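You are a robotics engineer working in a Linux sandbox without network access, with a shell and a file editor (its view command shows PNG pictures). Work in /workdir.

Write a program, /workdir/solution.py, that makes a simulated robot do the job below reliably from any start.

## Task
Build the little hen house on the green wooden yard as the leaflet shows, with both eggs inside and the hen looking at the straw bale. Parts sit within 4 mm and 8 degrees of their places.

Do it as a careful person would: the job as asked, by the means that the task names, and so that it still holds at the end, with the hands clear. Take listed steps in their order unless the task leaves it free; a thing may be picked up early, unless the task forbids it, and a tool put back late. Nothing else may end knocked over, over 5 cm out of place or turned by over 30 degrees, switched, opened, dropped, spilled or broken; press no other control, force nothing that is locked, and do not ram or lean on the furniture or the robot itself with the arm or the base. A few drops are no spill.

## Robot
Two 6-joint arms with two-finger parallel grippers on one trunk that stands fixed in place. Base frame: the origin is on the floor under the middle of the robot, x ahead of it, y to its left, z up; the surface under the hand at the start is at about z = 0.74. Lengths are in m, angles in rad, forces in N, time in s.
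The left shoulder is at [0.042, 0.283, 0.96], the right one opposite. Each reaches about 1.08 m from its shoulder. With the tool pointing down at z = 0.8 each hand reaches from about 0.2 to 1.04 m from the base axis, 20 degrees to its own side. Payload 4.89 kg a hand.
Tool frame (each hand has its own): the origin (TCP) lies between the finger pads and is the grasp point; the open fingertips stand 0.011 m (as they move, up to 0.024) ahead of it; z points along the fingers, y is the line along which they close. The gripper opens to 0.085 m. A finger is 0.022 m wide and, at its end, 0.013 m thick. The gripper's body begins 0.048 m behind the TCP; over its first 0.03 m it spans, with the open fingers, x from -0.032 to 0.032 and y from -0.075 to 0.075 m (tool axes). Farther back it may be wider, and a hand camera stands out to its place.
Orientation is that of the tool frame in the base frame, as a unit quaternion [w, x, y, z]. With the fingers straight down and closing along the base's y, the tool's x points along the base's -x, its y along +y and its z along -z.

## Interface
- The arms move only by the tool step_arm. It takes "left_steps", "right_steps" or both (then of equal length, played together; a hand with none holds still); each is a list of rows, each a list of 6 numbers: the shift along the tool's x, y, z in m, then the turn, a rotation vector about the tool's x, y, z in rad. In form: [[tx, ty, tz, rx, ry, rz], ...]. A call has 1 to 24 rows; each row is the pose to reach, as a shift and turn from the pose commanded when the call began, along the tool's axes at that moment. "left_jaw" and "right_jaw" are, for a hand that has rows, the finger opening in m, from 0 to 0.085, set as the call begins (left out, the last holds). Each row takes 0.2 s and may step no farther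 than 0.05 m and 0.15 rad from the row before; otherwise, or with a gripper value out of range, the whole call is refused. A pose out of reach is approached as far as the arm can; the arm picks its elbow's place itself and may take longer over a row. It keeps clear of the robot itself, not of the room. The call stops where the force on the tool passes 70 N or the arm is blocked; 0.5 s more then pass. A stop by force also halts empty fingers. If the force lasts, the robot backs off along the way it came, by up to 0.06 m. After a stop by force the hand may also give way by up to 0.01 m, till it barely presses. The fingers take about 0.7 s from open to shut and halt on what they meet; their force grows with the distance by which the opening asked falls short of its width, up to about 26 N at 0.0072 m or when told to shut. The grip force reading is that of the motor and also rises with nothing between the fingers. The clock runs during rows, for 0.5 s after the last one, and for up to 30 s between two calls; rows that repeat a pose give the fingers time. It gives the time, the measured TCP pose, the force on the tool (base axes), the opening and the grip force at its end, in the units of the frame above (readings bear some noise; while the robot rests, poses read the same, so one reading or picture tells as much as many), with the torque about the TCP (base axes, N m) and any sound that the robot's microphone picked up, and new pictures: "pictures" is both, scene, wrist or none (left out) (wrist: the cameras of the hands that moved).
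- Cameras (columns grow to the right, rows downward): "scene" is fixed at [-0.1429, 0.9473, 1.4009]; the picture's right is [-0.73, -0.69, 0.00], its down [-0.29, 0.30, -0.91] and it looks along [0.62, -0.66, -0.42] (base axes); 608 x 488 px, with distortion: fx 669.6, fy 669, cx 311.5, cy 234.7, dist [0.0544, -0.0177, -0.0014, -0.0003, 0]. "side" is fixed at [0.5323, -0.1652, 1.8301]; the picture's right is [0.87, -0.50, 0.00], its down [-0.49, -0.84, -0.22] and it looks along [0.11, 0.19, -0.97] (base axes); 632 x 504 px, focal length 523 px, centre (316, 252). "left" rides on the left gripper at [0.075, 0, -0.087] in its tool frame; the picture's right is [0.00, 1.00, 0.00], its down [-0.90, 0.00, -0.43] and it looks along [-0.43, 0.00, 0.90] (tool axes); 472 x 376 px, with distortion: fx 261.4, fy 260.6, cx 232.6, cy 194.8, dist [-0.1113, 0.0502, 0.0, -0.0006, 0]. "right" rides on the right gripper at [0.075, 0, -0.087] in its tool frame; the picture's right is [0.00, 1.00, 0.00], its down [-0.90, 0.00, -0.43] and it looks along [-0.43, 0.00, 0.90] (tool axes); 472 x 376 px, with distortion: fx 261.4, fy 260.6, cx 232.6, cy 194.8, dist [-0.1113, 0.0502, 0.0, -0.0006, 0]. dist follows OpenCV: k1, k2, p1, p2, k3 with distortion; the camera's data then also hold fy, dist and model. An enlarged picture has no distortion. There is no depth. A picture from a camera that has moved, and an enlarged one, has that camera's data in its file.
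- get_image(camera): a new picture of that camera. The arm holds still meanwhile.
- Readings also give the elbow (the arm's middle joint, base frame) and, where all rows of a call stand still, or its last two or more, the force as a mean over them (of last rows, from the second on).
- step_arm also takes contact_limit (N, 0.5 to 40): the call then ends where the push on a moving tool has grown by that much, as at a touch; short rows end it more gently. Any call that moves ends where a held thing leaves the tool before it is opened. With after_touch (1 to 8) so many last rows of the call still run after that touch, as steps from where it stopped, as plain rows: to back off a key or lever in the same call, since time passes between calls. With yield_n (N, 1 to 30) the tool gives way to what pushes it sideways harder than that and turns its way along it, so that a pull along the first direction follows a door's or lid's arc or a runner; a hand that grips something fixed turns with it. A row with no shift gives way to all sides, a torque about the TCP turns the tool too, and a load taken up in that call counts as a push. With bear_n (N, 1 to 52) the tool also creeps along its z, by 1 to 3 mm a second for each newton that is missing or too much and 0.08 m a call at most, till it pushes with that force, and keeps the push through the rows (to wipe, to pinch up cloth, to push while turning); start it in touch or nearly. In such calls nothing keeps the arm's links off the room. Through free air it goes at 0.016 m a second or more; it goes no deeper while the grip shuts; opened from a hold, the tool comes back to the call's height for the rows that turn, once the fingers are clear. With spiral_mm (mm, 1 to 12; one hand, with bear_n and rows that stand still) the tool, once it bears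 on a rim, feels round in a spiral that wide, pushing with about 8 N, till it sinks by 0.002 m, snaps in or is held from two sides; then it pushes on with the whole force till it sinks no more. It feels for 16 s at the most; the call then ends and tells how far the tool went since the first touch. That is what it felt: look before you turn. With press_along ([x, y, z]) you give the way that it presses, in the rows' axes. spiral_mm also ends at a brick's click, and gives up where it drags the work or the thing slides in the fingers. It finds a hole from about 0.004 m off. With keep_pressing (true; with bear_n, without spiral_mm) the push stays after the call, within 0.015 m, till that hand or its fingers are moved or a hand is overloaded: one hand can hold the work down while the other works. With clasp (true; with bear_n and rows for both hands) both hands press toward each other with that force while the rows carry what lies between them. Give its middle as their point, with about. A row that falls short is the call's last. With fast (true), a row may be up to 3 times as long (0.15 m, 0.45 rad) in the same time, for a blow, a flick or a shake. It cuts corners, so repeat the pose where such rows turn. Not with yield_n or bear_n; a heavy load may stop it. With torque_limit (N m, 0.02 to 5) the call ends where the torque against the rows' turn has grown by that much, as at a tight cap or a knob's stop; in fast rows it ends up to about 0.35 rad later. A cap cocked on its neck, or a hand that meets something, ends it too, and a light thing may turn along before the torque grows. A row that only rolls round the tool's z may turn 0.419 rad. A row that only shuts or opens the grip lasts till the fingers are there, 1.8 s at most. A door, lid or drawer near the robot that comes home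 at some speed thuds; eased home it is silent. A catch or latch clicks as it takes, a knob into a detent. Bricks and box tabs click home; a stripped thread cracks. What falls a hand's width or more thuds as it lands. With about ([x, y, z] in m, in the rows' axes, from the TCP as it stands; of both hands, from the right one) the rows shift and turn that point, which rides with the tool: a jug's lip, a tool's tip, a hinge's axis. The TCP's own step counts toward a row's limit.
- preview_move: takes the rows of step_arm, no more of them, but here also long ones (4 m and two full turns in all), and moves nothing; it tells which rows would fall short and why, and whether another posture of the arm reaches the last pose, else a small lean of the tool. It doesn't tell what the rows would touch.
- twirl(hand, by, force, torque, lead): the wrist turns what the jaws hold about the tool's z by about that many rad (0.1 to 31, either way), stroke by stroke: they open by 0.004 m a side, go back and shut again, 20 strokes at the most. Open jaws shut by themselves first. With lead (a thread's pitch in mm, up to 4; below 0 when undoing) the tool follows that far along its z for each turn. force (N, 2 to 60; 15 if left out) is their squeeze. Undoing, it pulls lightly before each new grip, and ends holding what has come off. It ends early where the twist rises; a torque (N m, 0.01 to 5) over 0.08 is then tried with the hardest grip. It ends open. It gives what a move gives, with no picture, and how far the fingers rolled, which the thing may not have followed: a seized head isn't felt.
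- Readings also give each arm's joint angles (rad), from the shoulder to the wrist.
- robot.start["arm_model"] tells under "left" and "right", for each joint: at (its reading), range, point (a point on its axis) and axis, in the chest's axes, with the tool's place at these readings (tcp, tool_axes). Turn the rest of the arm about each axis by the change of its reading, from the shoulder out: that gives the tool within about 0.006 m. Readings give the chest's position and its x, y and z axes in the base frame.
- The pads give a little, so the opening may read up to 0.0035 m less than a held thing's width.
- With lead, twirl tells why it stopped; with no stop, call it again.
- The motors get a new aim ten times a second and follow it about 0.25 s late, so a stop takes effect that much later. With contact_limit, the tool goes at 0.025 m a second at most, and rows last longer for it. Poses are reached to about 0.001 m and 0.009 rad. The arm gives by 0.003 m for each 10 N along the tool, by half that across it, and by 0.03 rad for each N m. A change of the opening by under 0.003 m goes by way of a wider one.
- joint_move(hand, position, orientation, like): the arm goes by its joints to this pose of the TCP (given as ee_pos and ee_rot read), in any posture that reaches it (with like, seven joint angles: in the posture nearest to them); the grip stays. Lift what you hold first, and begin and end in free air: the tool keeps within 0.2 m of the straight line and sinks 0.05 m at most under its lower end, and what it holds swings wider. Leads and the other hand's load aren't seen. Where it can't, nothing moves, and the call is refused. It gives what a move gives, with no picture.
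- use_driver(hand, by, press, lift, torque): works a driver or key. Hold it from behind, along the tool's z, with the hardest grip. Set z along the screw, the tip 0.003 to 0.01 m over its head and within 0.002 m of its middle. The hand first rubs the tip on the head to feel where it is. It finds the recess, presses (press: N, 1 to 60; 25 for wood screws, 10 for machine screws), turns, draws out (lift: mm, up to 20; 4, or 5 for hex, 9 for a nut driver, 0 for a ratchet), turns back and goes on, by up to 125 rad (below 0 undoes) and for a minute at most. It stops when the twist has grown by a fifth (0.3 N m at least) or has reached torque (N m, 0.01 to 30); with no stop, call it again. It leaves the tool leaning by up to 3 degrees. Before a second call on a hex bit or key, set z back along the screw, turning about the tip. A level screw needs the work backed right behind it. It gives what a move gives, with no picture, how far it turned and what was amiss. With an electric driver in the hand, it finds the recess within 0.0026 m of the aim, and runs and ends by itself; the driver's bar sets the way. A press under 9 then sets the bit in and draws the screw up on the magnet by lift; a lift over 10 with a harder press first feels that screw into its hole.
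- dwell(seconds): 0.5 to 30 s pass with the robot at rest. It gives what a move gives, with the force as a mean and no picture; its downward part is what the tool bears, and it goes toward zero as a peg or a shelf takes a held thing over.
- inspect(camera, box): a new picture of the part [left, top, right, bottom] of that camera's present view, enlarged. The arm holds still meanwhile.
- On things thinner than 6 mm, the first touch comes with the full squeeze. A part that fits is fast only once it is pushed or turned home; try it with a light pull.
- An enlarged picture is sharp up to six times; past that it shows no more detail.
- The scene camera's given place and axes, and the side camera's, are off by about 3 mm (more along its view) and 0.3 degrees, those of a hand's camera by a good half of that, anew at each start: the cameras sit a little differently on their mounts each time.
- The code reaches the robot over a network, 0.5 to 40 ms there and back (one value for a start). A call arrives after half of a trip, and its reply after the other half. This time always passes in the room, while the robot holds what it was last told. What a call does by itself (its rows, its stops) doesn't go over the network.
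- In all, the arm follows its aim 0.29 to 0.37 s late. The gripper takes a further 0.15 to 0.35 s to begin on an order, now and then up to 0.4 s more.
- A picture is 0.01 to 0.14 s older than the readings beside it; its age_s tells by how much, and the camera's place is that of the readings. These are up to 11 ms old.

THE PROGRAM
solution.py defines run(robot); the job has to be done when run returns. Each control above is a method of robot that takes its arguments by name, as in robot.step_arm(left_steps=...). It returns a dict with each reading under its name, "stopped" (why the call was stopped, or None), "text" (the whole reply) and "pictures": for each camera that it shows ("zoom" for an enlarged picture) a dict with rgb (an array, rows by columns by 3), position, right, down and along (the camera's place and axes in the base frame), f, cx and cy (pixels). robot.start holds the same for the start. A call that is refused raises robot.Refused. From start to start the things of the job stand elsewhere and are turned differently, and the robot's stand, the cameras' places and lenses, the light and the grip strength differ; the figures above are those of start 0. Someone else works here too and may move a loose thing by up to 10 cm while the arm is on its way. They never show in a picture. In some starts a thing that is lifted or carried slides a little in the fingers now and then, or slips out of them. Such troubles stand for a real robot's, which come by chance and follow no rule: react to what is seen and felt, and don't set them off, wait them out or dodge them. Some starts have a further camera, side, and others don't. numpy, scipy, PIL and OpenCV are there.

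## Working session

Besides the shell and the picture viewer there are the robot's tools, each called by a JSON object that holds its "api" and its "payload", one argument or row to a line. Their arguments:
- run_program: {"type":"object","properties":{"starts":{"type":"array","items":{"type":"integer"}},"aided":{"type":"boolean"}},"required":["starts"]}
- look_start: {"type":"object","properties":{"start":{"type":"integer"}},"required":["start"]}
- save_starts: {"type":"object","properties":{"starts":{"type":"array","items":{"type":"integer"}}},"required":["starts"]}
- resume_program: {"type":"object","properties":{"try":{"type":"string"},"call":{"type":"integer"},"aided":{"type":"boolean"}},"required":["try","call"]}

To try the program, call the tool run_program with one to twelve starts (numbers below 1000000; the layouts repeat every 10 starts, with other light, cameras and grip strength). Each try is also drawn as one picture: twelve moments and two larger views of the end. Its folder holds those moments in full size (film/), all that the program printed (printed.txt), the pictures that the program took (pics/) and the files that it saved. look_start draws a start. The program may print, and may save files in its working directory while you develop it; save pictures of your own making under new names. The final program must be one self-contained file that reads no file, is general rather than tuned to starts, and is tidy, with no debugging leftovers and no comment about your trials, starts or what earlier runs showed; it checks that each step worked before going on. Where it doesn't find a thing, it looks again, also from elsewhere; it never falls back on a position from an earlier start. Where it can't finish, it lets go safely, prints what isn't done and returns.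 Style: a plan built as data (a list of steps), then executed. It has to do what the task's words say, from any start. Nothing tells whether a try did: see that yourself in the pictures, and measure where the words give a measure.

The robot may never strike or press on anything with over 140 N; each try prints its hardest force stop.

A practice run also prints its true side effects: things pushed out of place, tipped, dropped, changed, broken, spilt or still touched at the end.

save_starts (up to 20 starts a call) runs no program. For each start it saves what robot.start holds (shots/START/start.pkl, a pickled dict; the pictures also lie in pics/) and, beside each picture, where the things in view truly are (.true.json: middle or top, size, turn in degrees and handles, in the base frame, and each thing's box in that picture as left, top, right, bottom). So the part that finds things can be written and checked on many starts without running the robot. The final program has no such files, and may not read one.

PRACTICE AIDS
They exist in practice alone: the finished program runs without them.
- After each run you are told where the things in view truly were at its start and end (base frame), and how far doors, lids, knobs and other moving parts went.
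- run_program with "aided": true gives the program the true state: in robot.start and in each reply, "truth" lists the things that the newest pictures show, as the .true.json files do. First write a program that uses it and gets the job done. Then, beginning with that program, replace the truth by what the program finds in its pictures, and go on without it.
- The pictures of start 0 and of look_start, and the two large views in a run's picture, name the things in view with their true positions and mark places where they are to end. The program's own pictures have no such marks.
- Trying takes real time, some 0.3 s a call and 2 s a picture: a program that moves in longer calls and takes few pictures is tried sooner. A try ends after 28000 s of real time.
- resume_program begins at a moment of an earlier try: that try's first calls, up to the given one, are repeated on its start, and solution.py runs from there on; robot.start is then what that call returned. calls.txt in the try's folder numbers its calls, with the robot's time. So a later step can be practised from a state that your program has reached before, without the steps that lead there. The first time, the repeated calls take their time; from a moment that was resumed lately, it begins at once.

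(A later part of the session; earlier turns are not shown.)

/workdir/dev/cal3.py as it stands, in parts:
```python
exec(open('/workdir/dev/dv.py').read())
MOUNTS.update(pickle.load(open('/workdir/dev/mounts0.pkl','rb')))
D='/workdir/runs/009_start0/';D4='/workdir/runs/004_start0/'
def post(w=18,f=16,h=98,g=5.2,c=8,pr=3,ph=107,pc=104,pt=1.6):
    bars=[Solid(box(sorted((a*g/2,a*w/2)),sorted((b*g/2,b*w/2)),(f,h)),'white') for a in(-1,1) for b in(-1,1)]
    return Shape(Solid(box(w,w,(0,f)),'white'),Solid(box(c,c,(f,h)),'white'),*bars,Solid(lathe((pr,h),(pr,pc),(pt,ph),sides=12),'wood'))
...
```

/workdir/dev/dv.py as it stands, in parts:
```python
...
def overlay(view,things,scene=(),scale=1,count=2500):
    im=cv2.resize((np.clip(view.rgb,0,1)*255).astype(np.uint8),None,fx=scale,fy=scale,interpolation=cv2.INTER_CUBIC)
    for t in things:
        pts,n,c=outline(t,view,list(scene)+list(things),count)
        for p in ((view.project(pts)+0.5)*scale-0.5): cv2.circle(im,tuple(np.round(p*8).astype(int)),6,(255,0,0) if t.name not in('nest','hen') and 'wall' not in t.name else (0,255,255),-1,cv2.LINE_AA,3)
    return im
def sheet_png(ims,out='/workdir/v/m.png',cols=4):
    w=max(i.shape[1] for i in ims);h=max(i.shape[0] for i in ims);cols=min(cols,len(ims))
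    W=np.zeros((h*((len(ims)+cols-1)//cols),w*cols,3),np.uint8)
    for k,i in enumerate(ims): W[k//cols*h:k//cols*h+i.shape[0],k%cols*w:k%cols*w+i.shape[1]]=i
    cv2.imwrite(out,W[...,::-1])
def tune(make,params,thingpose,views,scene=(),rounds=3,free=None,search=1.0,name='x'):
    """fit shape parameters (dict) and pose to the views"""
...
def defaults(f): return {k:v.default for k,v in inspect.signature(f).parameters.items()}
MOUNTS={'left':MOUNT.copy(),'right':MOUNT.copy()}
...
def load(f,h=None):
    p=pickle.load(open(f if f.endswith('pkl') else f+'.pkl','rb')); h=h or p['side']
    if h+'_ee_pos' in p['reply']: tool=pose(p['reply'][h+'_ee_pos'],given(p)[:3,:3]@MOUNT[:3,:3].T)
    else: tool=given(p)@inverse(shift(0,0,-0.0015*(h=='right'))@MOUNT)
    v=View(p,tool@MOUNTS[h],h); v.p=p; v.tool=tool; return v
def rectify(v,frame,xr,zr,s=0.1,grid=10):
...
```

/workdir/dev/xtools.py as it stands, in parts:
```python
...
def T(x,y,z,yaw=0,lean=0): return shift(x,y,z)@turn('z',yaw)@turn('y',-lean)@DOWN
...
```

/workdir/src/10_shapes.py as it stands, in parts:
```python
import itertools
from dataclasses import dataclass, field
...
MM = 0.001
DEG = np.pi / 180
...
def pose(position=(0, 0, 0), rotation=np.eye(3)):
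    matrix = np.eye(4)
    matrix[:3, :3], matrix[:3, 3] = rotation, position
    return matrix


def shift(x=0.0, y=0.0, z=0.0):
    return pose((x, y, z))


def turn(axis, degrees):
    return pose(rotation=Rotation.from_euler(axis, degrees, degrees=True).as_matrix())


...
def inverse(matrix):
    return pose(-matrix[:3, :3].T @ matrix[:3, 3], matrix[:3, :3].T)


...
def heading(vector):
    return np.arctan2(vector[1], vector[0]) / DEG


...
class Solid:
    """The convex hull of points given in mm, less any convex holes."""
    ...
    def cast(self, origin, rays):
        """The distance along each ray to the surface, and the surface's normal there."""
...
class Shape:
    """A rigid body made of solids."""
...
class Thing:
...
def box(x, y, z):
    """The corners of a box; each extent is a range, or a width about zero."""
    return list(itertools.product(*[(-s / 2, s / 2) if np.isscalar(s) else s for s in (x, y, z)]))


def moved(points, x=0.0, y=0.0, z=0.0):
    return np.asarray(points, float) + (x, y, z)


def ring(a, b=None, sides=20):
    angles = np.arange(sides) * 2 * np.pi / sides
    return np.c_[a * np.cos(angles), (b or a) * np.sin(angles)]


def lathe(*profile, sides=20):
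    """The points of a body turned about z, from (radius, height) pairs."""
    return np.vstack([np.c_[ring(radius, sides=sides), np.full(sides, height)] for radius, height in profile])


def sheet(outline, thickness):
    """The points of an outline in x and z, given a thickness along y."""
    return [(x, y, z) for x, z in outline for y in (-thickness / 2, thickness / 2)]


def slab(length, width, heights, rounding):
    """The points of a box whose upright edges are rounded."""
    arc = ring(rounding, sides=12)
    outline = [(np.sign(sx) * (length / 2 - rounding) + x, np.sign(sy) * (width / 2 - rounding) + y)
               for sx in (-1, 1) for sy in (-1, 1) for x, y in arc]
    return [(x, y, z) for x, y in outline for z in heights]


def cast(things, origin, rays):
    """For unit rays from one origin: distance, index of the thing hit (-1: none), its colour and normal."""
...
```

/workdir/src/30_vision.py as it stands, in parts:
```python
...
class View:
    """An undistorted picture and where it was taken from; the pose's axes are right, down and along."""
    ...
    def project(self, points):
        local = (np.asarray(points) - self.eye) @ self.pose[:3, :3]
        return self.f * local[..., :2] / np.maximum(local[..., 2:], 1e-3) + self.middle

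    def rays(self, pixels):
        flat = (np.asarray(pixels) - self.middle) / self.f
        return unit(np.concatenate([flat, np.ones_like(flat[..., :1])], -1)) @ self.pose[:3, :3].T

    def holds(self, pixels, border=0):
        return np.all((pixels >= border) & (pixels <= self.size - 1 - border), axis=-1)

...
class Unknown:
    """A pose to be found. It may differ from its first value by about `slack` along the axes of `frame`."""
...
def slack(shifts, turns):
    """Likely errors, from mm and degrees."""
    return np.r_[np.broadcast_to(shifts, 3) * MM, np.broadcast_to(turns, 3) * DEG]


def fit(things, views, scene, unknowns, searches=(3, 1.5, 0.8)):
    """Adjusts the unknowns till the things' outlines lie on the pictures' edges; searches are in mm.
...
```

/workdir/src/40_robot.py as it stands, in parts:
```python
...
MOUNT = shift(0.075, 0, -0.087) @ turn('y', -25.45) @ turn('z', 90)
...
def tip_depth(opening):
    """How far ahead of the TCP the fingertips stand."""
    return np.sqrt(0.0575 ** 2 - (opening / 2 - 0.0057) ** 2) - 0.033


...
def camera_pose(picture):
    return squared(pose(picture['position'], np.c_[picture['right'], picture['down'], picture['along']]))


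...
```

View /workdir/v/m.png

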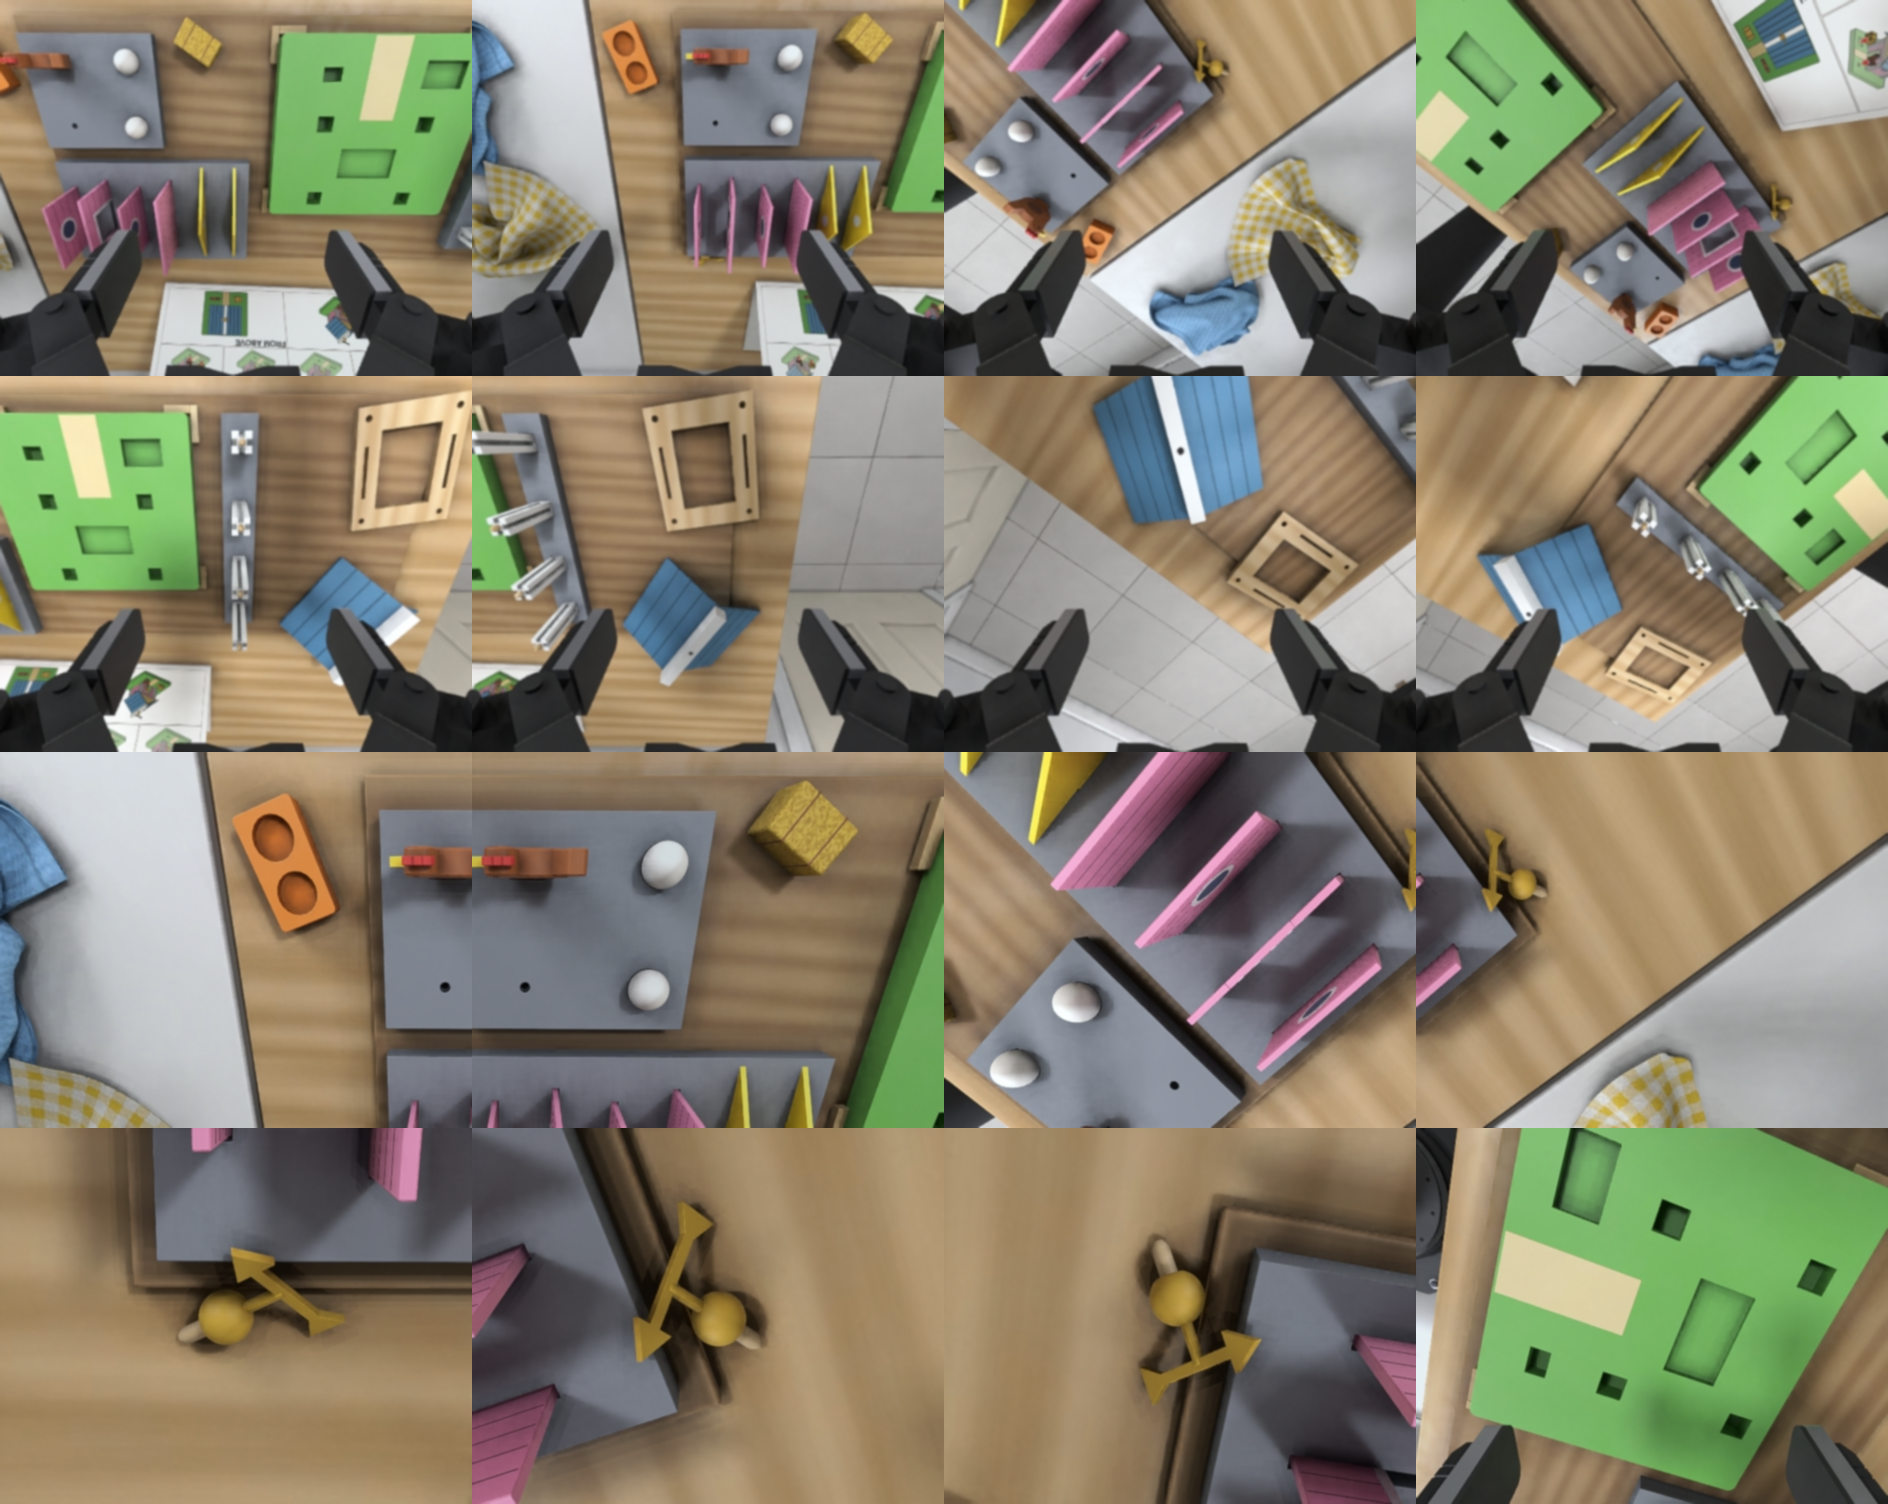

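```bash
cd /workdir; cat >> dev/dv.py <<'E'
def dataset(n):
    """views of a survey run, with calibrated mounts"""
    import os
    D=glob.glob(f'/workdir/runs/01[01]_start{n}')[0]+'/'
    truth=pickle.load(open(D+'truth.pkl','rb')); truth=truth['things'] if isinstance(truth,dict) else truth
    posts=[t['centre'] for t in truth if t['name']=='grooved post']
    H=shift(min(p[0] for p in posts)+.115,posts[0][1]-.177,.774)
    MOUNTS.update(left=MOUNT.copy(),right=MOUNT.copy())
    if not os.path.exists(D+'cal.pkl'):
        vs=[load(D+f'{h}y{k}') for h in 'rl' for k in range(4)]
        t=Thing('yard',YARD,H)
        U=[Unknown(t.pose.copy(),slack((20,20,5),(.01,.01,2)),[t])]+[Unknown(None,slack(2,.3),views=[v for v in vs if v.camera==h]) for h in('right','left')]
        print(n,fit([t],vs,[],U,(4,2,1,.5)),(t.pose[:3,3]-H[:3,3])*1000,heading(t.pose[:3,0]),[u.twist*1000 for u in U[1:]])
        pickle.dump((t.pose,{v.camera:inverse(v.tool)@v.pose for v in vs}),open(D+'cal.pkl','wb'))
    H,m=pickle.load(open(D+'cal.pkl','rb')); MOUNTS.update(m)
    names=[os.path.basename(f)[:-4] for f in sorted(glob.glob(D+'*.pkl')) if 'truth' not in f and 'cal.' not in f]
    return H,{k:load(D+k) for k in names},truth
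E
cat > src/20_parts.py <<'E'
YARD = Shape(
    Solid(moved(slab(220, 240, (-26, 0), 6), -35), 'green',
          [Solid(moved(box(18.7, 18.7, (-17, 0)), x, y)) for x in (-50, 50) for y in (-60, 60)]
          + [Solid(box(39, 69, (-5.5, 0))), Solid(moved(box(15, 20.9, (-16, 0)), -105, -60)),
             Solid(moved(box(29.2, 45.2, (-8, 0)), -105, 65))]),
    Solid(box((-143, -55), 40, (0, 0.1)), 'wood'))
E
cat > /tmp/a.py <<'E'
exec(open('/workdir/dev/dv.py').read())
for n in range(30,40): H,V,tr=dataset(n)
H,V,tr=dataset(33)
def top(v,z,xr,yr,s,g=20): return rectify(v,H@shift(z=z-.774)@turn('x',-90),xr,yr,s,g)
sheet_png([top(V['rs1'],.766,(-180,200),(-450,-100),.4),top(V['ls0'],.766,(-180,200),(60,410),.4)])
E
python3 /tmp/a.py
```

```text
30 {'yard': 0.8344717234651551} [-0.04  0.11 -0.68] 0.00282239068764441 [array([-0.37,  0.52, -1.78,  1.12, -4.73, -1.43]), array([-0.45, -0.36, -1.65, -0.14,  3.24,  0.07])]
31 {'yard': 0.7975748591831685} [-0.23  0.02 -0.56] 0.09072594804292768 [array([-0.11, -0.12,  0.46, -1.74,  0.78, -0.35]), array([-0.82,  0.04, -0.48, -0.32, -3.24, -1.67])]
32 {'yard': 0.8488410225424184} [-0.01  0.26 -0.25] -0.06217052838766549 [array([-0.43,  2.03, -0.66, -4.38,  0.68, -1.34]), array([ 1.17,  0.43, -1.2 , -1.61,  0.67, -0.01])]
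33 {'yard': 0.8340910883032304} [-0.01  0.1  -0.97] -0.0012955099646777958 [array([-0.07,  1.34,  2.15, -1.53, -2.53, -2.05]), array([-1.2 ,  0.34,  1.08, -0.47, -0.91,  0.62])]
34 {'yard': 0.8228310531997866} [ 0.13 -0.35 -0.77] -0.08150563989281953 [array([-0.9 , -1.02,  1.52,  0.57,  1.41, -0.9 ]), array([-0.59,  0.49,  2.32,  0.77,  0.37,  0.02])]
35 {'yard': 0.8067542610066658} [ 0.01  0.21 -0.32] 0.09823616518747243 [array([-0.13, -1.04,  0.08, -0.1 ,  4.23,  0.32]), array([-1.18, -0.26,  1.42,  3.78,  1.85,  0.68])]
36 {'yard': 0.8513810277766031} [ 0.2  -0.18 -0.3 ] 0.0093788351341721 [array([-0.96,  1.75, -0.53, -1.65,  1.1 , -0.25]), array([ 1.46,  0.21,  1.67,  0.63, -2.05, -1.31])]
37 {'yard': 0.8325078281020578} [-0.41  0.08 -0.25] 0.0054134268007432216 [array([-0.34, -0.49, -2.93, -2.31,  0.97,  0.85]), array([-1.51,  0.95, -3.41, -1.77, -0.72,  1.39])]
38 {'yard': 0.8387337794738489} [-0.15  0.41 -0.59] 0.19014297591866078 [array([ 0.38, -0.47,  0.37,  1.94,  2.26, -4.27]), array([-0.21,  0.93,  1.38, -1.21, -0.72,  5.29])]
39 {'yard': 0.7889769095106667} [-0.14 -0.18 -0.16] -0.048085288870307004 [array([-1.08,  0.48,  0.9 , -2.18, -1.22,  2.61]), array([-0.94,  1.06, -0.53, -0.33,  0.31,  0.54])]
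```

View /workdir/v/m.png

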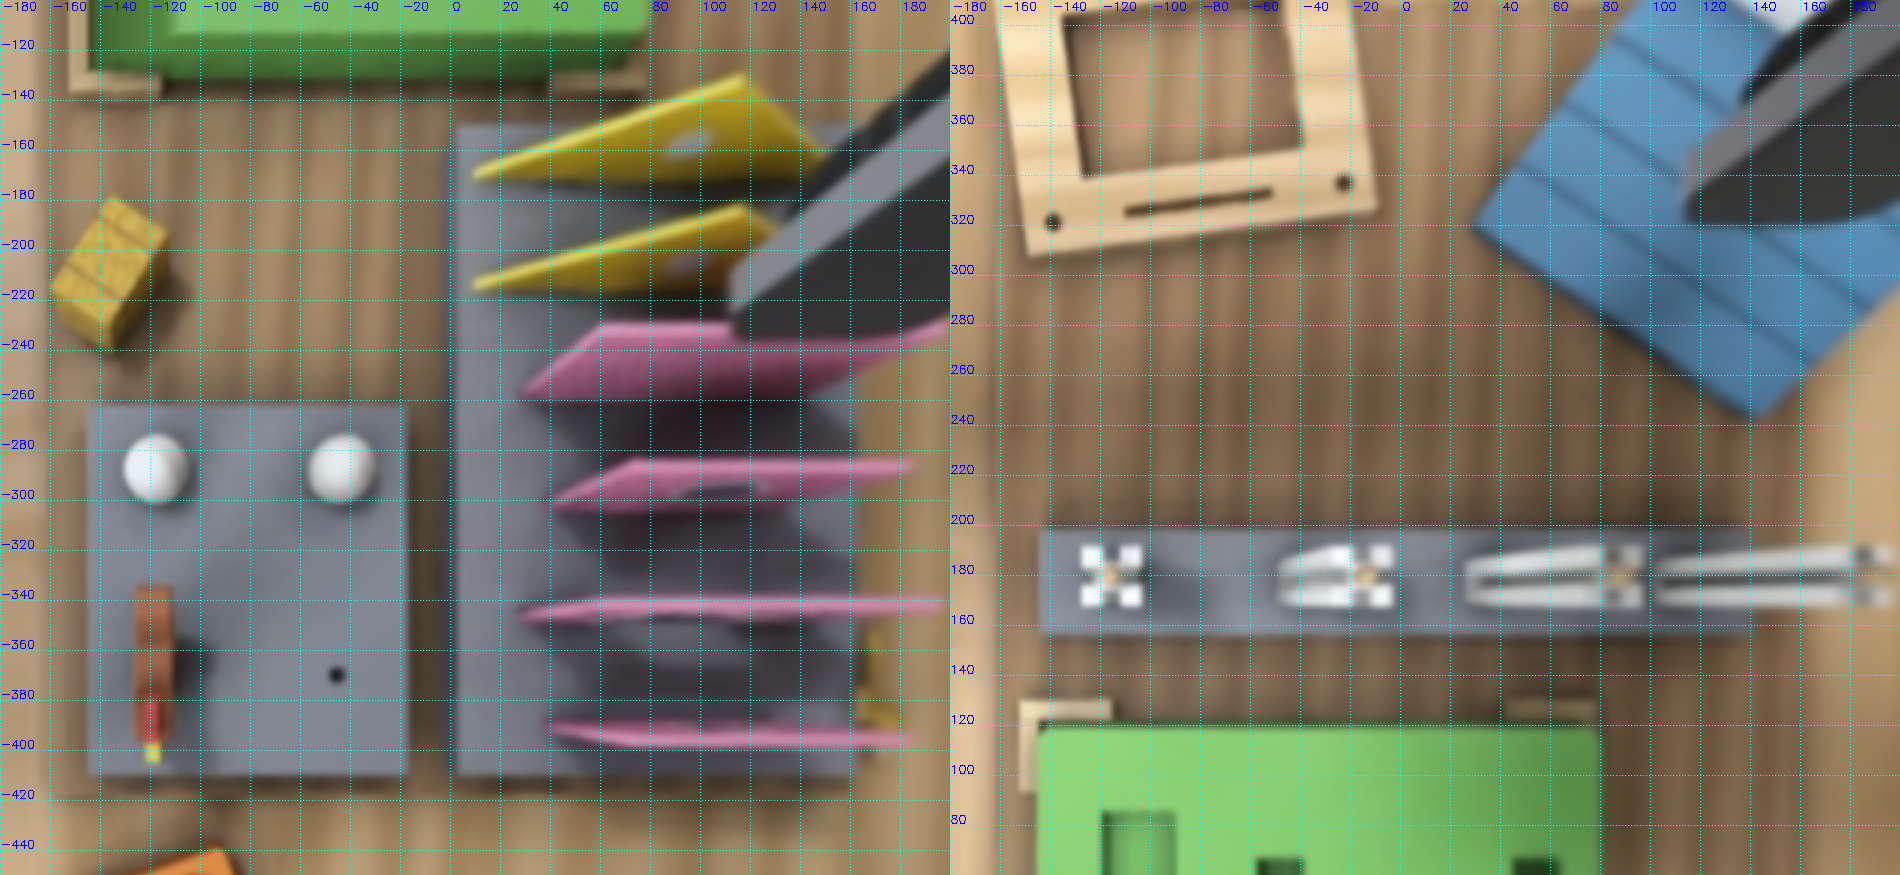

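```bash
cd /workdir; cat > /tmp/a.py <<'E'
exec(open('/workdir/dev/dv.py').read())
import io,contextlib
src=open('/workdir/dev/cal3.py').read(); exec(src[src.index('def post'):src.index('ims=[]')])
def quiet(*a):
    with contextlib.redirect_stdout(io.StringIO()): return tune(*a)
def go(name,make,T,vs,scene=(),first=(5,2.5,1.2),sl=slack(3,3)):
    t=Thing(name,make(),T.copy()); print(fit([t],vs,scene,[Unknown(t.pose.copy(),sl,[t])],first))
    par=defaults(make)
    for s in (1.5,.8): t=quiet(make,par,t.pose,vs,scene,2,sl,s,name)
    return tune(make,par,t.pose,vs,scene,2,sl,.6,name)
def nest(l=68,w=38,h=20,r=12,y=16): return Shape(Solid(slab(w,l,(0,h),2),'orange',[Solid(moved(lathe((r,h),(r,h-4),(r/2,h-9)),0,k*y)) for k in(-1,1)]))
def bale(l=44,w=28,h=30): return Shape(Solid(box(w,l,(0,h)),'straw'))
ims=[]
for n in (33,39,34):
    H,V,tr=dataset(n)
    rs=[v for k,v in V.items() if k[:2]=='rs' and k[-1] in'ab']; ls=[v for k,v in V.items() if k[:2]=='ls' and k[-1] in'ab']
    fl=slack((3,3,3),(.01,.01,1))
    go('tray',lambda l=128,w=148,h=18:Shape(Solid(box(l,w,(-h,0)),'grey')),H@shift(-.081,-.336,-.008),rs,sl=fl)
    go('wrack',lambda l=160,w=260,h=18:Shape(Solid(box(l,w,(-h,0)),'grey')),H@shift(.083,-.280,-.008),rs,sl=fl)
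    go('prack',lambda l=285,w=42,h=18:Shape(Solid(box(l,w,(-h,0)),'grey')),H@shift(-.0025,.177,-.008),ls,sl=fl)
    print('H',H[:3,3]*1000)
    for t in tr:
        if 'nest' in t['name']: x=go('nest',nest,shift(*t['centre'])@turn('z',t['yaw']+90)@shift(z=-.01),rs); ims+= [overlay(v,[x]) for v in rs if v.holds(v.project(x.centre),30)][:1]
        if 'house roof' in t['name']: x=go('roof',roof,shift(*t['centre'])@turn('z',t['yaw']+90)@shift(z=.017),ls,first=(8,5,3,1.5)); ims+= [overlay(v,[x]) for v in ls if v.holds(v.project(x.centre),30)][:1]
        if t['name']=='grooved post' and t['centre'][0]<H[0,3]-.03: x=go('post',post,shift(*t['centre'][:2],.752),ls,[Thing('r',Shape(Solid(box(285,42,(-18,0)),'grey')),H@shift(-.0025,.177,-.008))],first=(1.5,1))
MOUNTS.update(pickle.load(open('/workdir/dev/mounts0.pkl','rb')))
D4='/workdir/runs/004_start0/'
for k in('post0','post1'): ims.append((load(D4+k,'left').rgb*255).astype(np.uint8))
sheet_png(ims)
E
python3 /tmp/a.py
```

```text
{'tray': 0.8778719998085823}
tray {'l': 128.15, 'w': 148.23, 'h': 16.66} [ 543.69 -210.8   764.94] [ 0.01  0.01 -0.  ] w 0.9
{'wrack': 0.8170288869326406}
wrack {'l': 160.43, 'w': 260.19, 'h': 16.38} [ 707.65 -154.69  764.88] [0. 0. 0.] w 0.85
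{'prack': 0.8344146065414267}
prack {'l': 285.02, 'w': 42.41, 'h': 17.17} [622.55 302.31 764.32] [-0.    0.01  0.02] w 0.88
H [624.99 125.1  773.03]
{'post': 0.8260154860701149}
post {'w': 18.13, 'f': 17.24, 'h': 97.78, 'g': 4.9, 'c': 8.23, 'pr': 2.89, 'ph': 105.78, 'pc': 104.06, 'pt': 1.57} [510.06 302.17 752.46] [-0.03  0.02  0.43] w 0.83
{'post': 0.7728765264419855}
post {'w': 18.08, 'f': 16.17, 'h': 97.71, 'g': 5.17, 'c': 8.36, 'pr': 2.78, 'ph': 106.84, 'pc': 104.26, 'pt': 1.87} [584.99 302.43 750.82] [ 0.14  0.12 -0.02] w 0.72
{'roof': 0.6155367922495215}
roof {'l': 144.11, 'half': 87.38, 'drop': 58.33, 't': 1.29, 'rl': 143.96, 'rw': 16.54, 'r0': -1.27, 'r1': 21.88, 'bl': 92.0, 'bd': 14.0, 'hr': 3.03} [769.24 486.28 804.91] [  1.1    3.19 145.79] w 0.87
{'nest': 0.6849169024695415}
nest {'l': 67.42, 'w': 37.64, 'h': 21.5, 'r': 12.21, 'y': 15.83} [ 508.6  -343.69  740.1 ] [ -1.78  -0.44 -69.91] w 0.66
{'tray': 0.7916627878638653}
tray {'l': 128.01, 'w': 147.95, 'h': 16.46} [ 594.11 -211.16  766.26] [ 0.    0.01 -0.05] w 0.78
{'wrack': 0.7862365923021796}
wrack {'l': 160.25, 'w': 259.93, 'h': 16.48} [ 757.74 -155.35  765.87] [-0.02 -0.   -0.  ] w 0.73
{'prack': 0.8099425036005031}
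prack {'l': 285.37, 'w': 42.37, 'h': 16.96} [672.39 301.72 765.55] [-0.    0.01 -0.06] w 0.88
H [674.86 124.82 773.84]
{'post': 0.7348534571339694}
post {'w': 18.29, 'f': 18.54, 'h': 96.81, 'g': 4.73, 'c': 9.04, 'pr': 2.84, 'ph': 105.8, 'pc': 103.56, 'pt': 1.63} [559.62 302.17 752.92] [0.2  0.1  0.43] w 0.82
{'post': 0.7281994637802868}
post {'w': 18.14, 'f': 16.11, 'h': 97.66, 'g': 4.96, 'c': 8.63, 'pr': 2.7, 'ph': 106.98, 'pc': 104.27, 'pt': 1.91} [634.67 301.79 752.  ] [ 0.04  0.04 -0.21] w 0.69
{'roof': 0.6925821063108923}
roof {'l': 144.23, 'half': 86.42, 'drop': 57.5, 't': 3.21, 'rl': 144.7, 'rw': 16.37, 'r0': 3.67, 'r1': 23.86, 'bl': 92.0, 'bd': 14.0, 'hr': 3.35} [797.6  445.94 807.27] [   0.2    -0.1  -170.84] w 0.72
{'nest': 0.6229365054068617}
nest {'l': 67.92, 'w': 37.97, 'h': 19.27, 'r': 12.3, 'y': 15.9} [517.42 -90.41 749.52] [ 0.34 -0.71 -4.83] w 0.55
{'tray': 0.8451848515315228}
tray {'l': 128.44, 'w': 148.46, 'h': 16.51} [ 644.18 -311.42  764.56] [-0.   0.  -0.1] w 0.88
{'wrack': 0.7804183777413443}
wrack {'l': 160.48, 'w': 260.39, 'h': 16.47} [ 808.32 -255.5   764.46] [-0.   -0.01 -0.01] w 0.86
{'prack': 0.875129285749639}
prack {'l': 285.15, 'w': 42.2, 'h': 17.16} [722.84 201.54 764.77] [-0.  -0.  -0.1] w 0.89
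H [725.13  24.65 773.23]
{'post': 0.7967647918501699}
post {'w': 18.2, 'f': 17.27, 'h': 98.07, 'g': 5.08, 'c': 8.82, 'pr': 2.9, 'ph': 105.7, 'pc': 103.66, 'pt': 1.67} [609.86 201.61 749.29] [-0.14  0.12  0.6 ] w 0.77
{'post': 0.7921607979801326}
post {'w': 18.02, 'f': 16.01, 'h': 97.95, 'g': 5.16, 'c': 8.15, 'pr': 2.72, 'ph': 107.05, 'pc': 103.96, 'pt': 1.91} [684.83 201.7  750.97] [ 0.05  0.09 -0.04] w 0.73
{'roof': 0.6376388093658424}
roof {'l': 144.24, 'half': 86.13, 'drop': 57.92, 't': 3.52, 'rl': 143.52, 'rw': 16.27, 'r0': 3.0, 'r1': 25.22, 'bl': 92.0, 'bd': 14.0, 'hr': 3.12} [841.57 403.61 802.56] [   0.25   -3.93 -173.76] w 0.86
{'nest': 0.6628147405390588}
nest {'l': 68.36, 'w': 38.35, 'h': 19.14, 'r': 12.38, 'y': 16.02} [ 676.61 -151.34  747.5 ] [   0.63   -0.   -136.21] w 0.65
```

View /workdir/v/m.png

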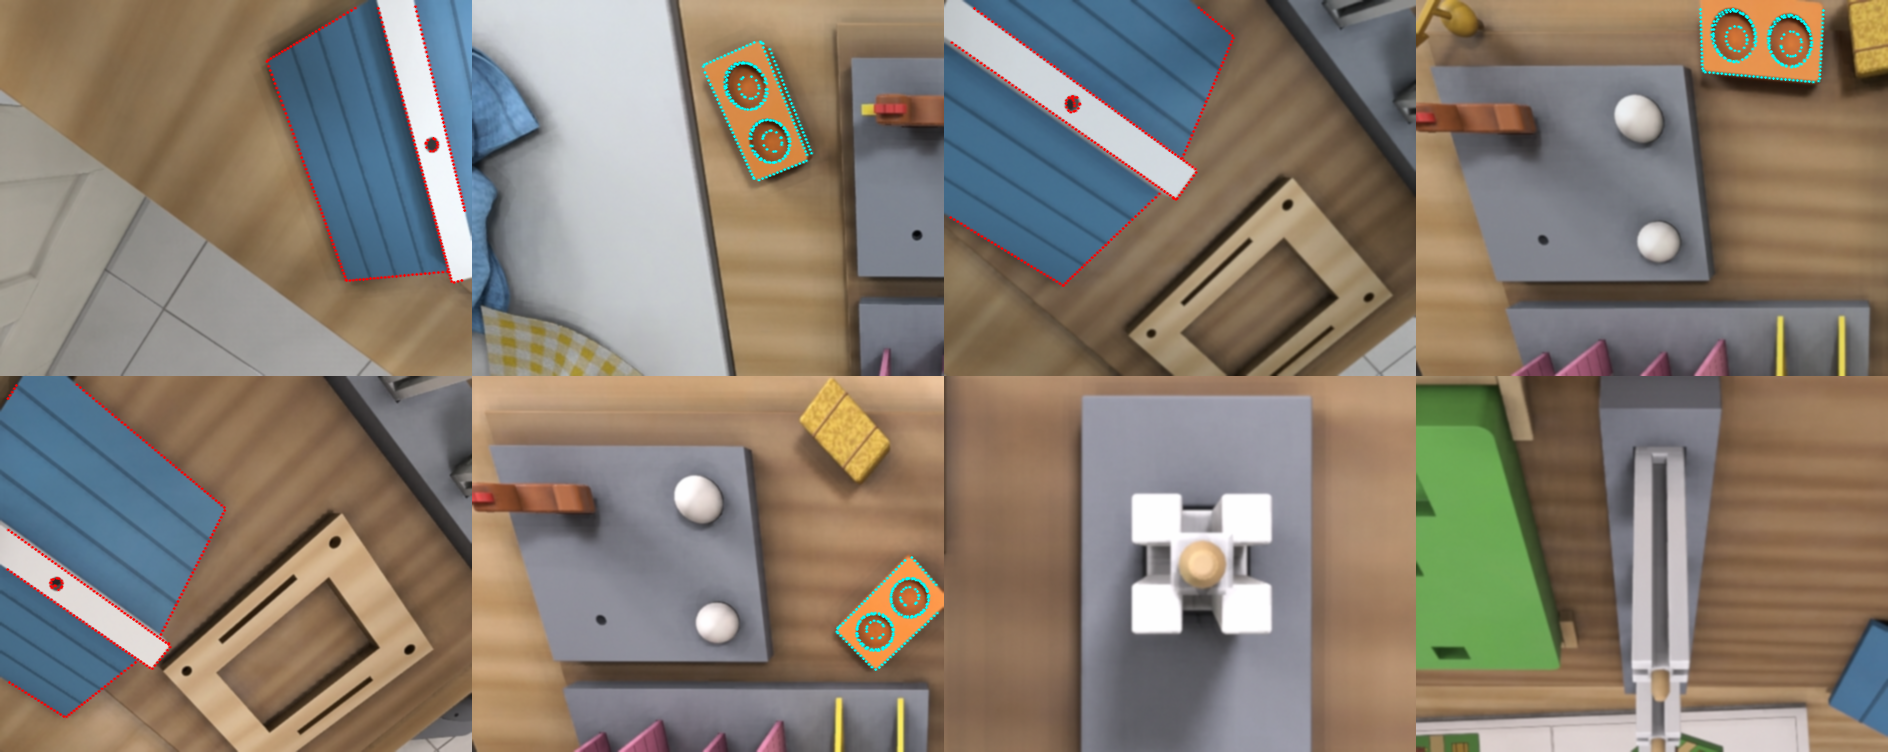

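```bash
cd /workdir; cat > src/20_parts.py <<'E'


# ---------------------------------------------------------------- the kit, in mm

TABLE, MAT = 0.740, 0.748
CORNERS = list(itertools.product((-1, 1), repeat=2))
SLOPE = 58 / 86

YARD = Shape(
    Solid(moved(slab(220, 240, (-26, 0), 6), -35), 'green',
          [Solid(moved(box(18.7, 18.7, (-17, 0)), 50 * x, 60 * y)) for x, y in CORNERS]
          + [Solid(box(39, 69, (-5.5, 0))), Solid(moved(box(15, 20.9, (-16, 0)), -105, -60)),
             Solid(moved(box(29.2, 45.2, (-8, 0)), -105, 65))]),
    Solid(box((-143, -55), 40, (0, 0.1)), 'wood'))
BRACKETS = Shape(*[Solid(moved(box(length, width, (-26, -16)), x * (119 - length / 2) - 35, y * (129 - width / 2)), 'wood')
                   for x, y in CORNERS for length, width in ((38, 8), (8, 38))])
POST_RACK, WALL_RACK, TRAY = (Shape(Solid(box(*size, (0, 17)), 'grey')) for size in ((285, 42), (160, 260), (128, 148)))

NEST = Shape(Solid(slab(38, 68, (0, 20), 2), 'orange', [Solid(moved(lathe((12.3, 20), (12.3, 11)), 0, y)) for y in (-16, 16)]))
EGG = Shape(Solid(lathe((5.5, 0), (8.2, 1.6), (10.4, 4.2), (12, 8), (12.5, 12), (12, 17), (10.4, 22), (7.4, 27),
                        (4.2, 30.3), (1.5, 31.8), sides=16), 'white'))
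POST = Shape(
    Solid(box(18, 18, (0, 17)), 'white'), Solid(box(8.2, 8.2, (17, 98)), 'white'),
    *[Solid(moved(box(6.5, 6.5, (17, 98)), 5.75 * x, 5.75 * y), 'white') for x, y in CORNERS],
    Solid(lathe((2.9, 98), (2.9, 104), (1.7, 107), sides=12), 'wood'))
PLAIN_WALL = Shape(Solid(box(110, 4, (0, 79)), 'pink'))
WINDOW_WALL = Shape(Solid(box(90, 4, (0, 79)), 'pink'))
DOOR_WALL = Shape(Solid(box(110, 4, (0, 79)), 'pink', [Solid(box(56, 4, (0, 62)))]),
                  Solid(box(56, 4, (0, 62)), 'white', [Solid(box(48, 4, (0, 58)))]))
FRAME = Shape(Solid(box(124, 144, (0, 10)), 'wood',
                    [Solid(box(68, 88, (0, 10)))] + [Solid(moved(box(4.6, 61.3, (0, 10)), x)) for x in (-50, 50)]
                    + [Solid(moved(lathe((3.7, 0), (3.7, 10), sides=12), 50 * x, 60 * y)) for x, y in CORNERS]))
GABLE = Shape(Solid(sheet([(-74, 0), (74, 0), (0, 50)], 4), 'yellow'), Solid(box(60, 4, (-9, 0)), 'yellow'))
ROOF = Shape(
    *[Solid([(x, side * y, z) for x in (-72, 72) for y, z in ((0, 0), (86, -58), (88, -55), (0, 4.4))], 'blue')
      for side in (-1, 1)],
    Solid(box(144, 16, (-1, 24.5)), 'white', [Solid(lathe((3.4, 11.5), (3.4, 24.5), sides=12))]),
    Solid([(x, y, z) for x in (-46, 46) for y, z in ((0, 0), (14 / SLOPE, -14), (-14 / SLOPE, -14))], 'wood'))
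BALE = Shape(Solid(box(28, 44, (0, 30)), 'straw'))
HEN = Shape(
    Solid(box(20, 14, (0, 18)), 'orange'),
    Solid(sheet(ring(22.3, 16.3, 24) + (0, 33), 14), 'brown'),
    Solid(sheet([(-22, 34), (-29.3, 53.3), (-28.3, 56.3), (-20.3, 57.3), (-10, 43)], 14), 'brown'),
    Solid(sheet([(5.6, 45), (8.2, 59.3), (10.7, 62.3), (14.7, 63.6), (19.7, 62.8), (22.7, 60.3), (23.7, 56.3), (21.5, 36)], 14), 'brown'),
    Solid(sheet([(8.2, 62), (8.2, 67), (10.5, 69), (22, 69), (24.2, 67), (24.2, 62)], 5), 'red'),
    Solid(sheet([(23, 51.7), (23, 58), (31, 54.5)], 5), 'yellow'))
VANE = Shape(
    Solid(lathe(*[(9 * np.cos(a), 9 * np.sin(a)) for a in np.linspace(-51, 80, 8) * DEG], sides=16), 'straw'),
    Solid(lathe((3, -7), (3, -16.5), (1.8, -19), sides=12), 'wood'), Solid(lathe((2, 8), (2, 23), sides=12), 'straw'),
    Solid(box((-18, 14), 3, (21, 25)), 'straw'), Solid(sheet([(14, 16), (14, 30), (26, 23)], 3), 'straw'),
    Solid(sheet([(-26, 16), (-26, 30), (-17.5, 25), (-17.5, 21)], 3), 'straw'))


@functools.lru_cache(maxsize=None)
def gripper(opening):
    """The hand in its tool frame, for an opening in whole mm."""
    pad, tip = opening / 2, tip_depth(opening * MM) / MM

    def pair(width, *outline):
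        return [Solid([(x, side * y, z) for x in (-width / 2, width / 2) for y, z in outline], 'black') for side in (-1, 1)]

    return Shape(
        *pair(22, (pad, tip), (pad + 7.5, tip), (pad + 13.5, tip - 6), (pad + 13.5, tip - 40), (pad, tip - 40)),
        *pair(30, (pad + 1, tip - 40), (pad + 15, tip - 38), (pad + 33, tip - 47), (pad + 33, tip - 57), (pad + 3, tip - 57)),
        *pair(39, (pad + 2.5, tip - 46), (pad + 16, tip - 46), (21, -84), (7, -84)),
        *pair(26, (62, -35), (76, -35), (71, -95), (40, -92), (40, -78)),
        Solid(box(60, 46, (-102, -48)) + box(64, 84, (-102, -78)), 'black'),
        Solid(lathe((39, -102), (39, -260), sides=12), 'black'), Solid(box((-57, -30), 36, (-124, -84)), 'black'),
        Solid(box((62, 99), 36, (-118, -91)) + box((75, 90), 36, (-91, -84)) + box((35, 40), 12, (-128, -116)), 'black'))
E
sed -i 's/^import itertools/import functools\nimport itertools/' src/10_shapes.py
cat > /tmp/a.py <<'E'
exec(open('/workdir/dev/dv.py').read())
def truth_things(H,tr):
    out=[Thing('yard',YARD,H),Thing('tray',TRAY,H@shift(-.081,-.336,-.0255)),Thing('wr',WALL_RACK,H@shift(.083,-.280,-.0255)),Thing('pr',POST_RACK,H@shift(-.0025,.177,-.0255)),
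         Thing('hen',HEN,H@shift(-.117,-.370,-.020)@turn('z',-90))]
    for t in tr:
        n=t['name'];c=shift(*t['centre'])
        m={'grooved post':(POST,0),'plain wall':(PLAIN_WALL,0),'window wall':(WINDOW_WALL,0),'doorway wall':(DOOR_WALL,0),'ceiling frame':(FRAME,90),'roof gable':(GABLE,0),'hen house roof':(ROOF,90),'nesting block':(NEST,90),'wooden egg':(EGG,0)}
        if n in m: s,y=m[n]; out.append(Thing(n+str(len(out)),s,c@turn('z',t['yaw']+y)@shift(*-s.centre)))
    return out
S={}
for n in range(30,40):
    H,V,tr=dataset(n); things=truth_things(H,tr)
    for k,v in V.items():
        if k[1]!='s' or k[-1] not in 'ab': continue
        g=np.stack(np.meshgrid(np.arange(0,472,3),np.arange(0,376,3)),-1); r=v.rays(g.reshape(-1,2))
        d,o,c,_=cast(things+[Thing('table',Shape(Solid(box((-160,250),(-420,450),(-40,-26.5)),'table')),H)],v.eye,r)
        c=c.reshape(g.shape[:2]); rgb=v.rgb[::3,::3]
        for col in np.unique(c):
            m=cv2.erode((c==col).astype(np.uint8),np.ones((3,3)))>0
            if col and m.sum()>10: S.setdefault((col,n,v.camera),[]).append(rgb[m])
    V0=[t for t in tr if t['name']=='weather vane'][0]
    for k in range(3):
        v=V[f'vane{k}']; p=v.project(np.array(V0['centre'])).astype(int); w=v.rgb[p[1]-70:p[1]+70,p[0]-70:p[0]+70].reshape(-1,3)
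        s=np.log(w[:,1]/(w[:,2]+.01)); S.setdefault(('straw',n,'right'),[]).append(w[s>np.percentile(s,92)])
S={k:np.vstack(v) for k,v in S.items()}
pickle.dump(S,open('/workdir/dev/colours.pkl','wb'))
E
python3 /tmp/a.py; sed -n '/^def truth_things/,/return out/p' /tmp/a.py >> dev/dv.py
cat > /tmp/b.py <<'E'
import pickle,numpy as np,cv2
S=pickle.load(open('/workdir/dev/colours.pkl','rb'))
C=dict(green=(0,160,0),grey=(90,90,90),white=(200,200,200),pink=(255,100,200),yellow=(230,230,0),straw=(170,130,0),wood=(255,190,130),table=(130,80,40),blue=(0,100,255),orange=(255,110,0),brown=(120,20,0),red=(255,0,0))
def feat(x): 
    s=x.sum(1,keepdims=True)+.03; r=x/s
    return np.c_[r[:,0]-r[:,1],(r[:,0]+r[:,1])/2-r[:,2]]
ims=[]
for wb in(0,1):
    im=np.full((900,900,3),255,np.uint8)
    for g in np.arange(-.3,.7,.1):
        u=int((g+.3)*1000); im[:,min(u,899)]=235; im[min(max(899-u,0),899),:]=235; cv2.putText(im,'%.1f'%g,(u,890),0,.4,(0,0,0)); cv2.putText(im,'%.1f'%g,(0,899-u),0,.4,(0,0,0))
    for (c,n,h),x in S.items():
        if wb:
            w=np.median(S['grey',n,h],0); x=x/(w/w.mean())*[.97,.97,1.06]
        f=feat(x[np.random.randint(len(x),size=150)])
        for a,b in f: cv2.circle(im,(int((a+.3)*1000),899-int((b+.3)*1000)),1,C[c],-1)
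    ims.append(im)
cv2.imwrite('/workdir/v/m.png',np.hstack(ims)[...,::-1])
for c in C:
    X=[np.median(x,0) for (k,n,h),x in S.items() if k==c]
    if X: print(c,np.mean(X,0).round(2),np.std(X,0).round(2))
E
python3 /tmp/b.py
```

```text
green [0.52 0.75 0.42] [0.04 0.05 0.04]
grey [0.48 0.48 0.51] [0.04 0.04 0.04]
white [0.81 0.79 0.77] [0.09 0.08 0.07]
pink [0.65 0.38 0.48] [0.02 0.01 0.03]
yellow [0.63 0.51 0.15] [0.03 0.03 0.01]
straw [0.69 0.54 0.21] [0.06 0.05 0.02]
wood [0.9  0.8  0.63] [0.09 0.1  0.09]
table [0.59 0.47 0.35] [0.05 0.04 0.03]
blue [0.3  0.45 0.57] [0.04 0.05 0.05]
orange [0.85 0.5  0.24] [0.07 0.05 0.04]
brown [0.59 0.36 0.26] [0.04 0.02 0.02]
red [0.83 0.31 0.29] [0.06 0.02 0.02]
```

View /workdir/v/m.png

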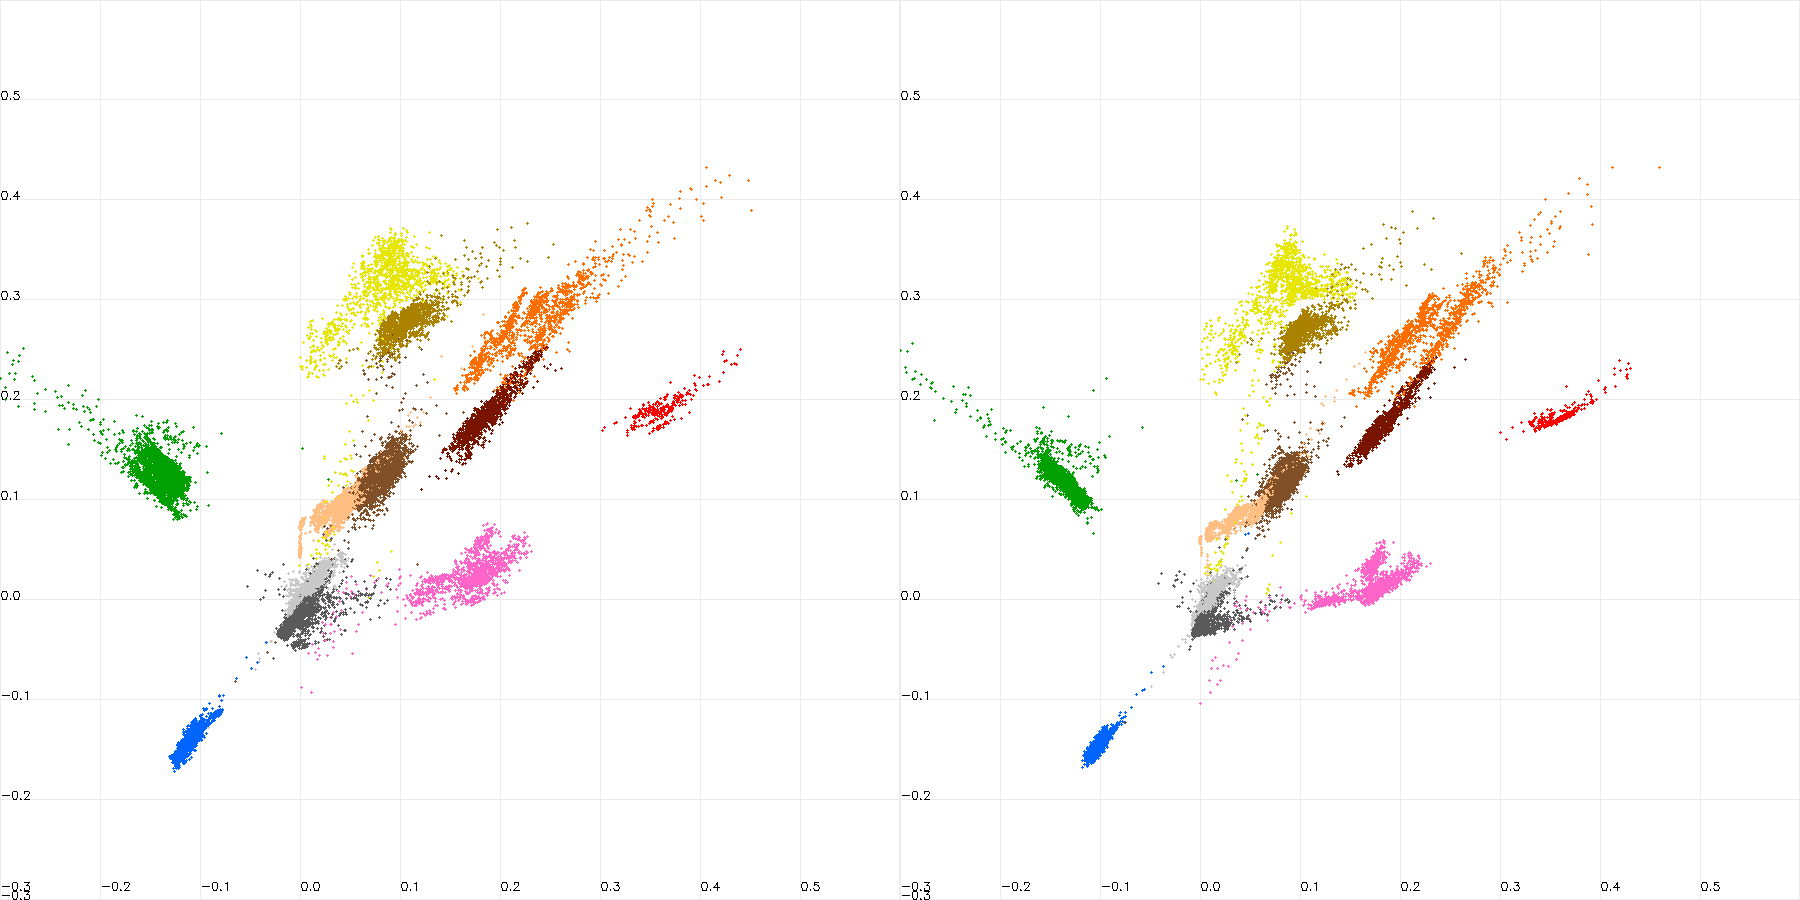

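```bash
cd /workdir; cat > /tmp/a.py <<'E'
exec(open('/workdir/dev/dv.py').read())
ims=[]
for k in range(10):
    s=pickle.load(open(f'/workdir/shots/{k}/start.pkl','rb')); p=s['pictures']['side']; v=View(p,camera_pose(p),'side')
    H=pickle.load(open(glob.glob(f'/workdir/runs/01[01]_start3{k}')[0]+'/cal.pkl','rb'))[0]
    ims.append(rectify(v,H@shift(z=.74-.7735)@turn('x',-90),(-220,520),(-620,620),2,100))
sheet_png(ims,cols=5)
E
python3 /tmp/a.py
```

```text
(no output)
```

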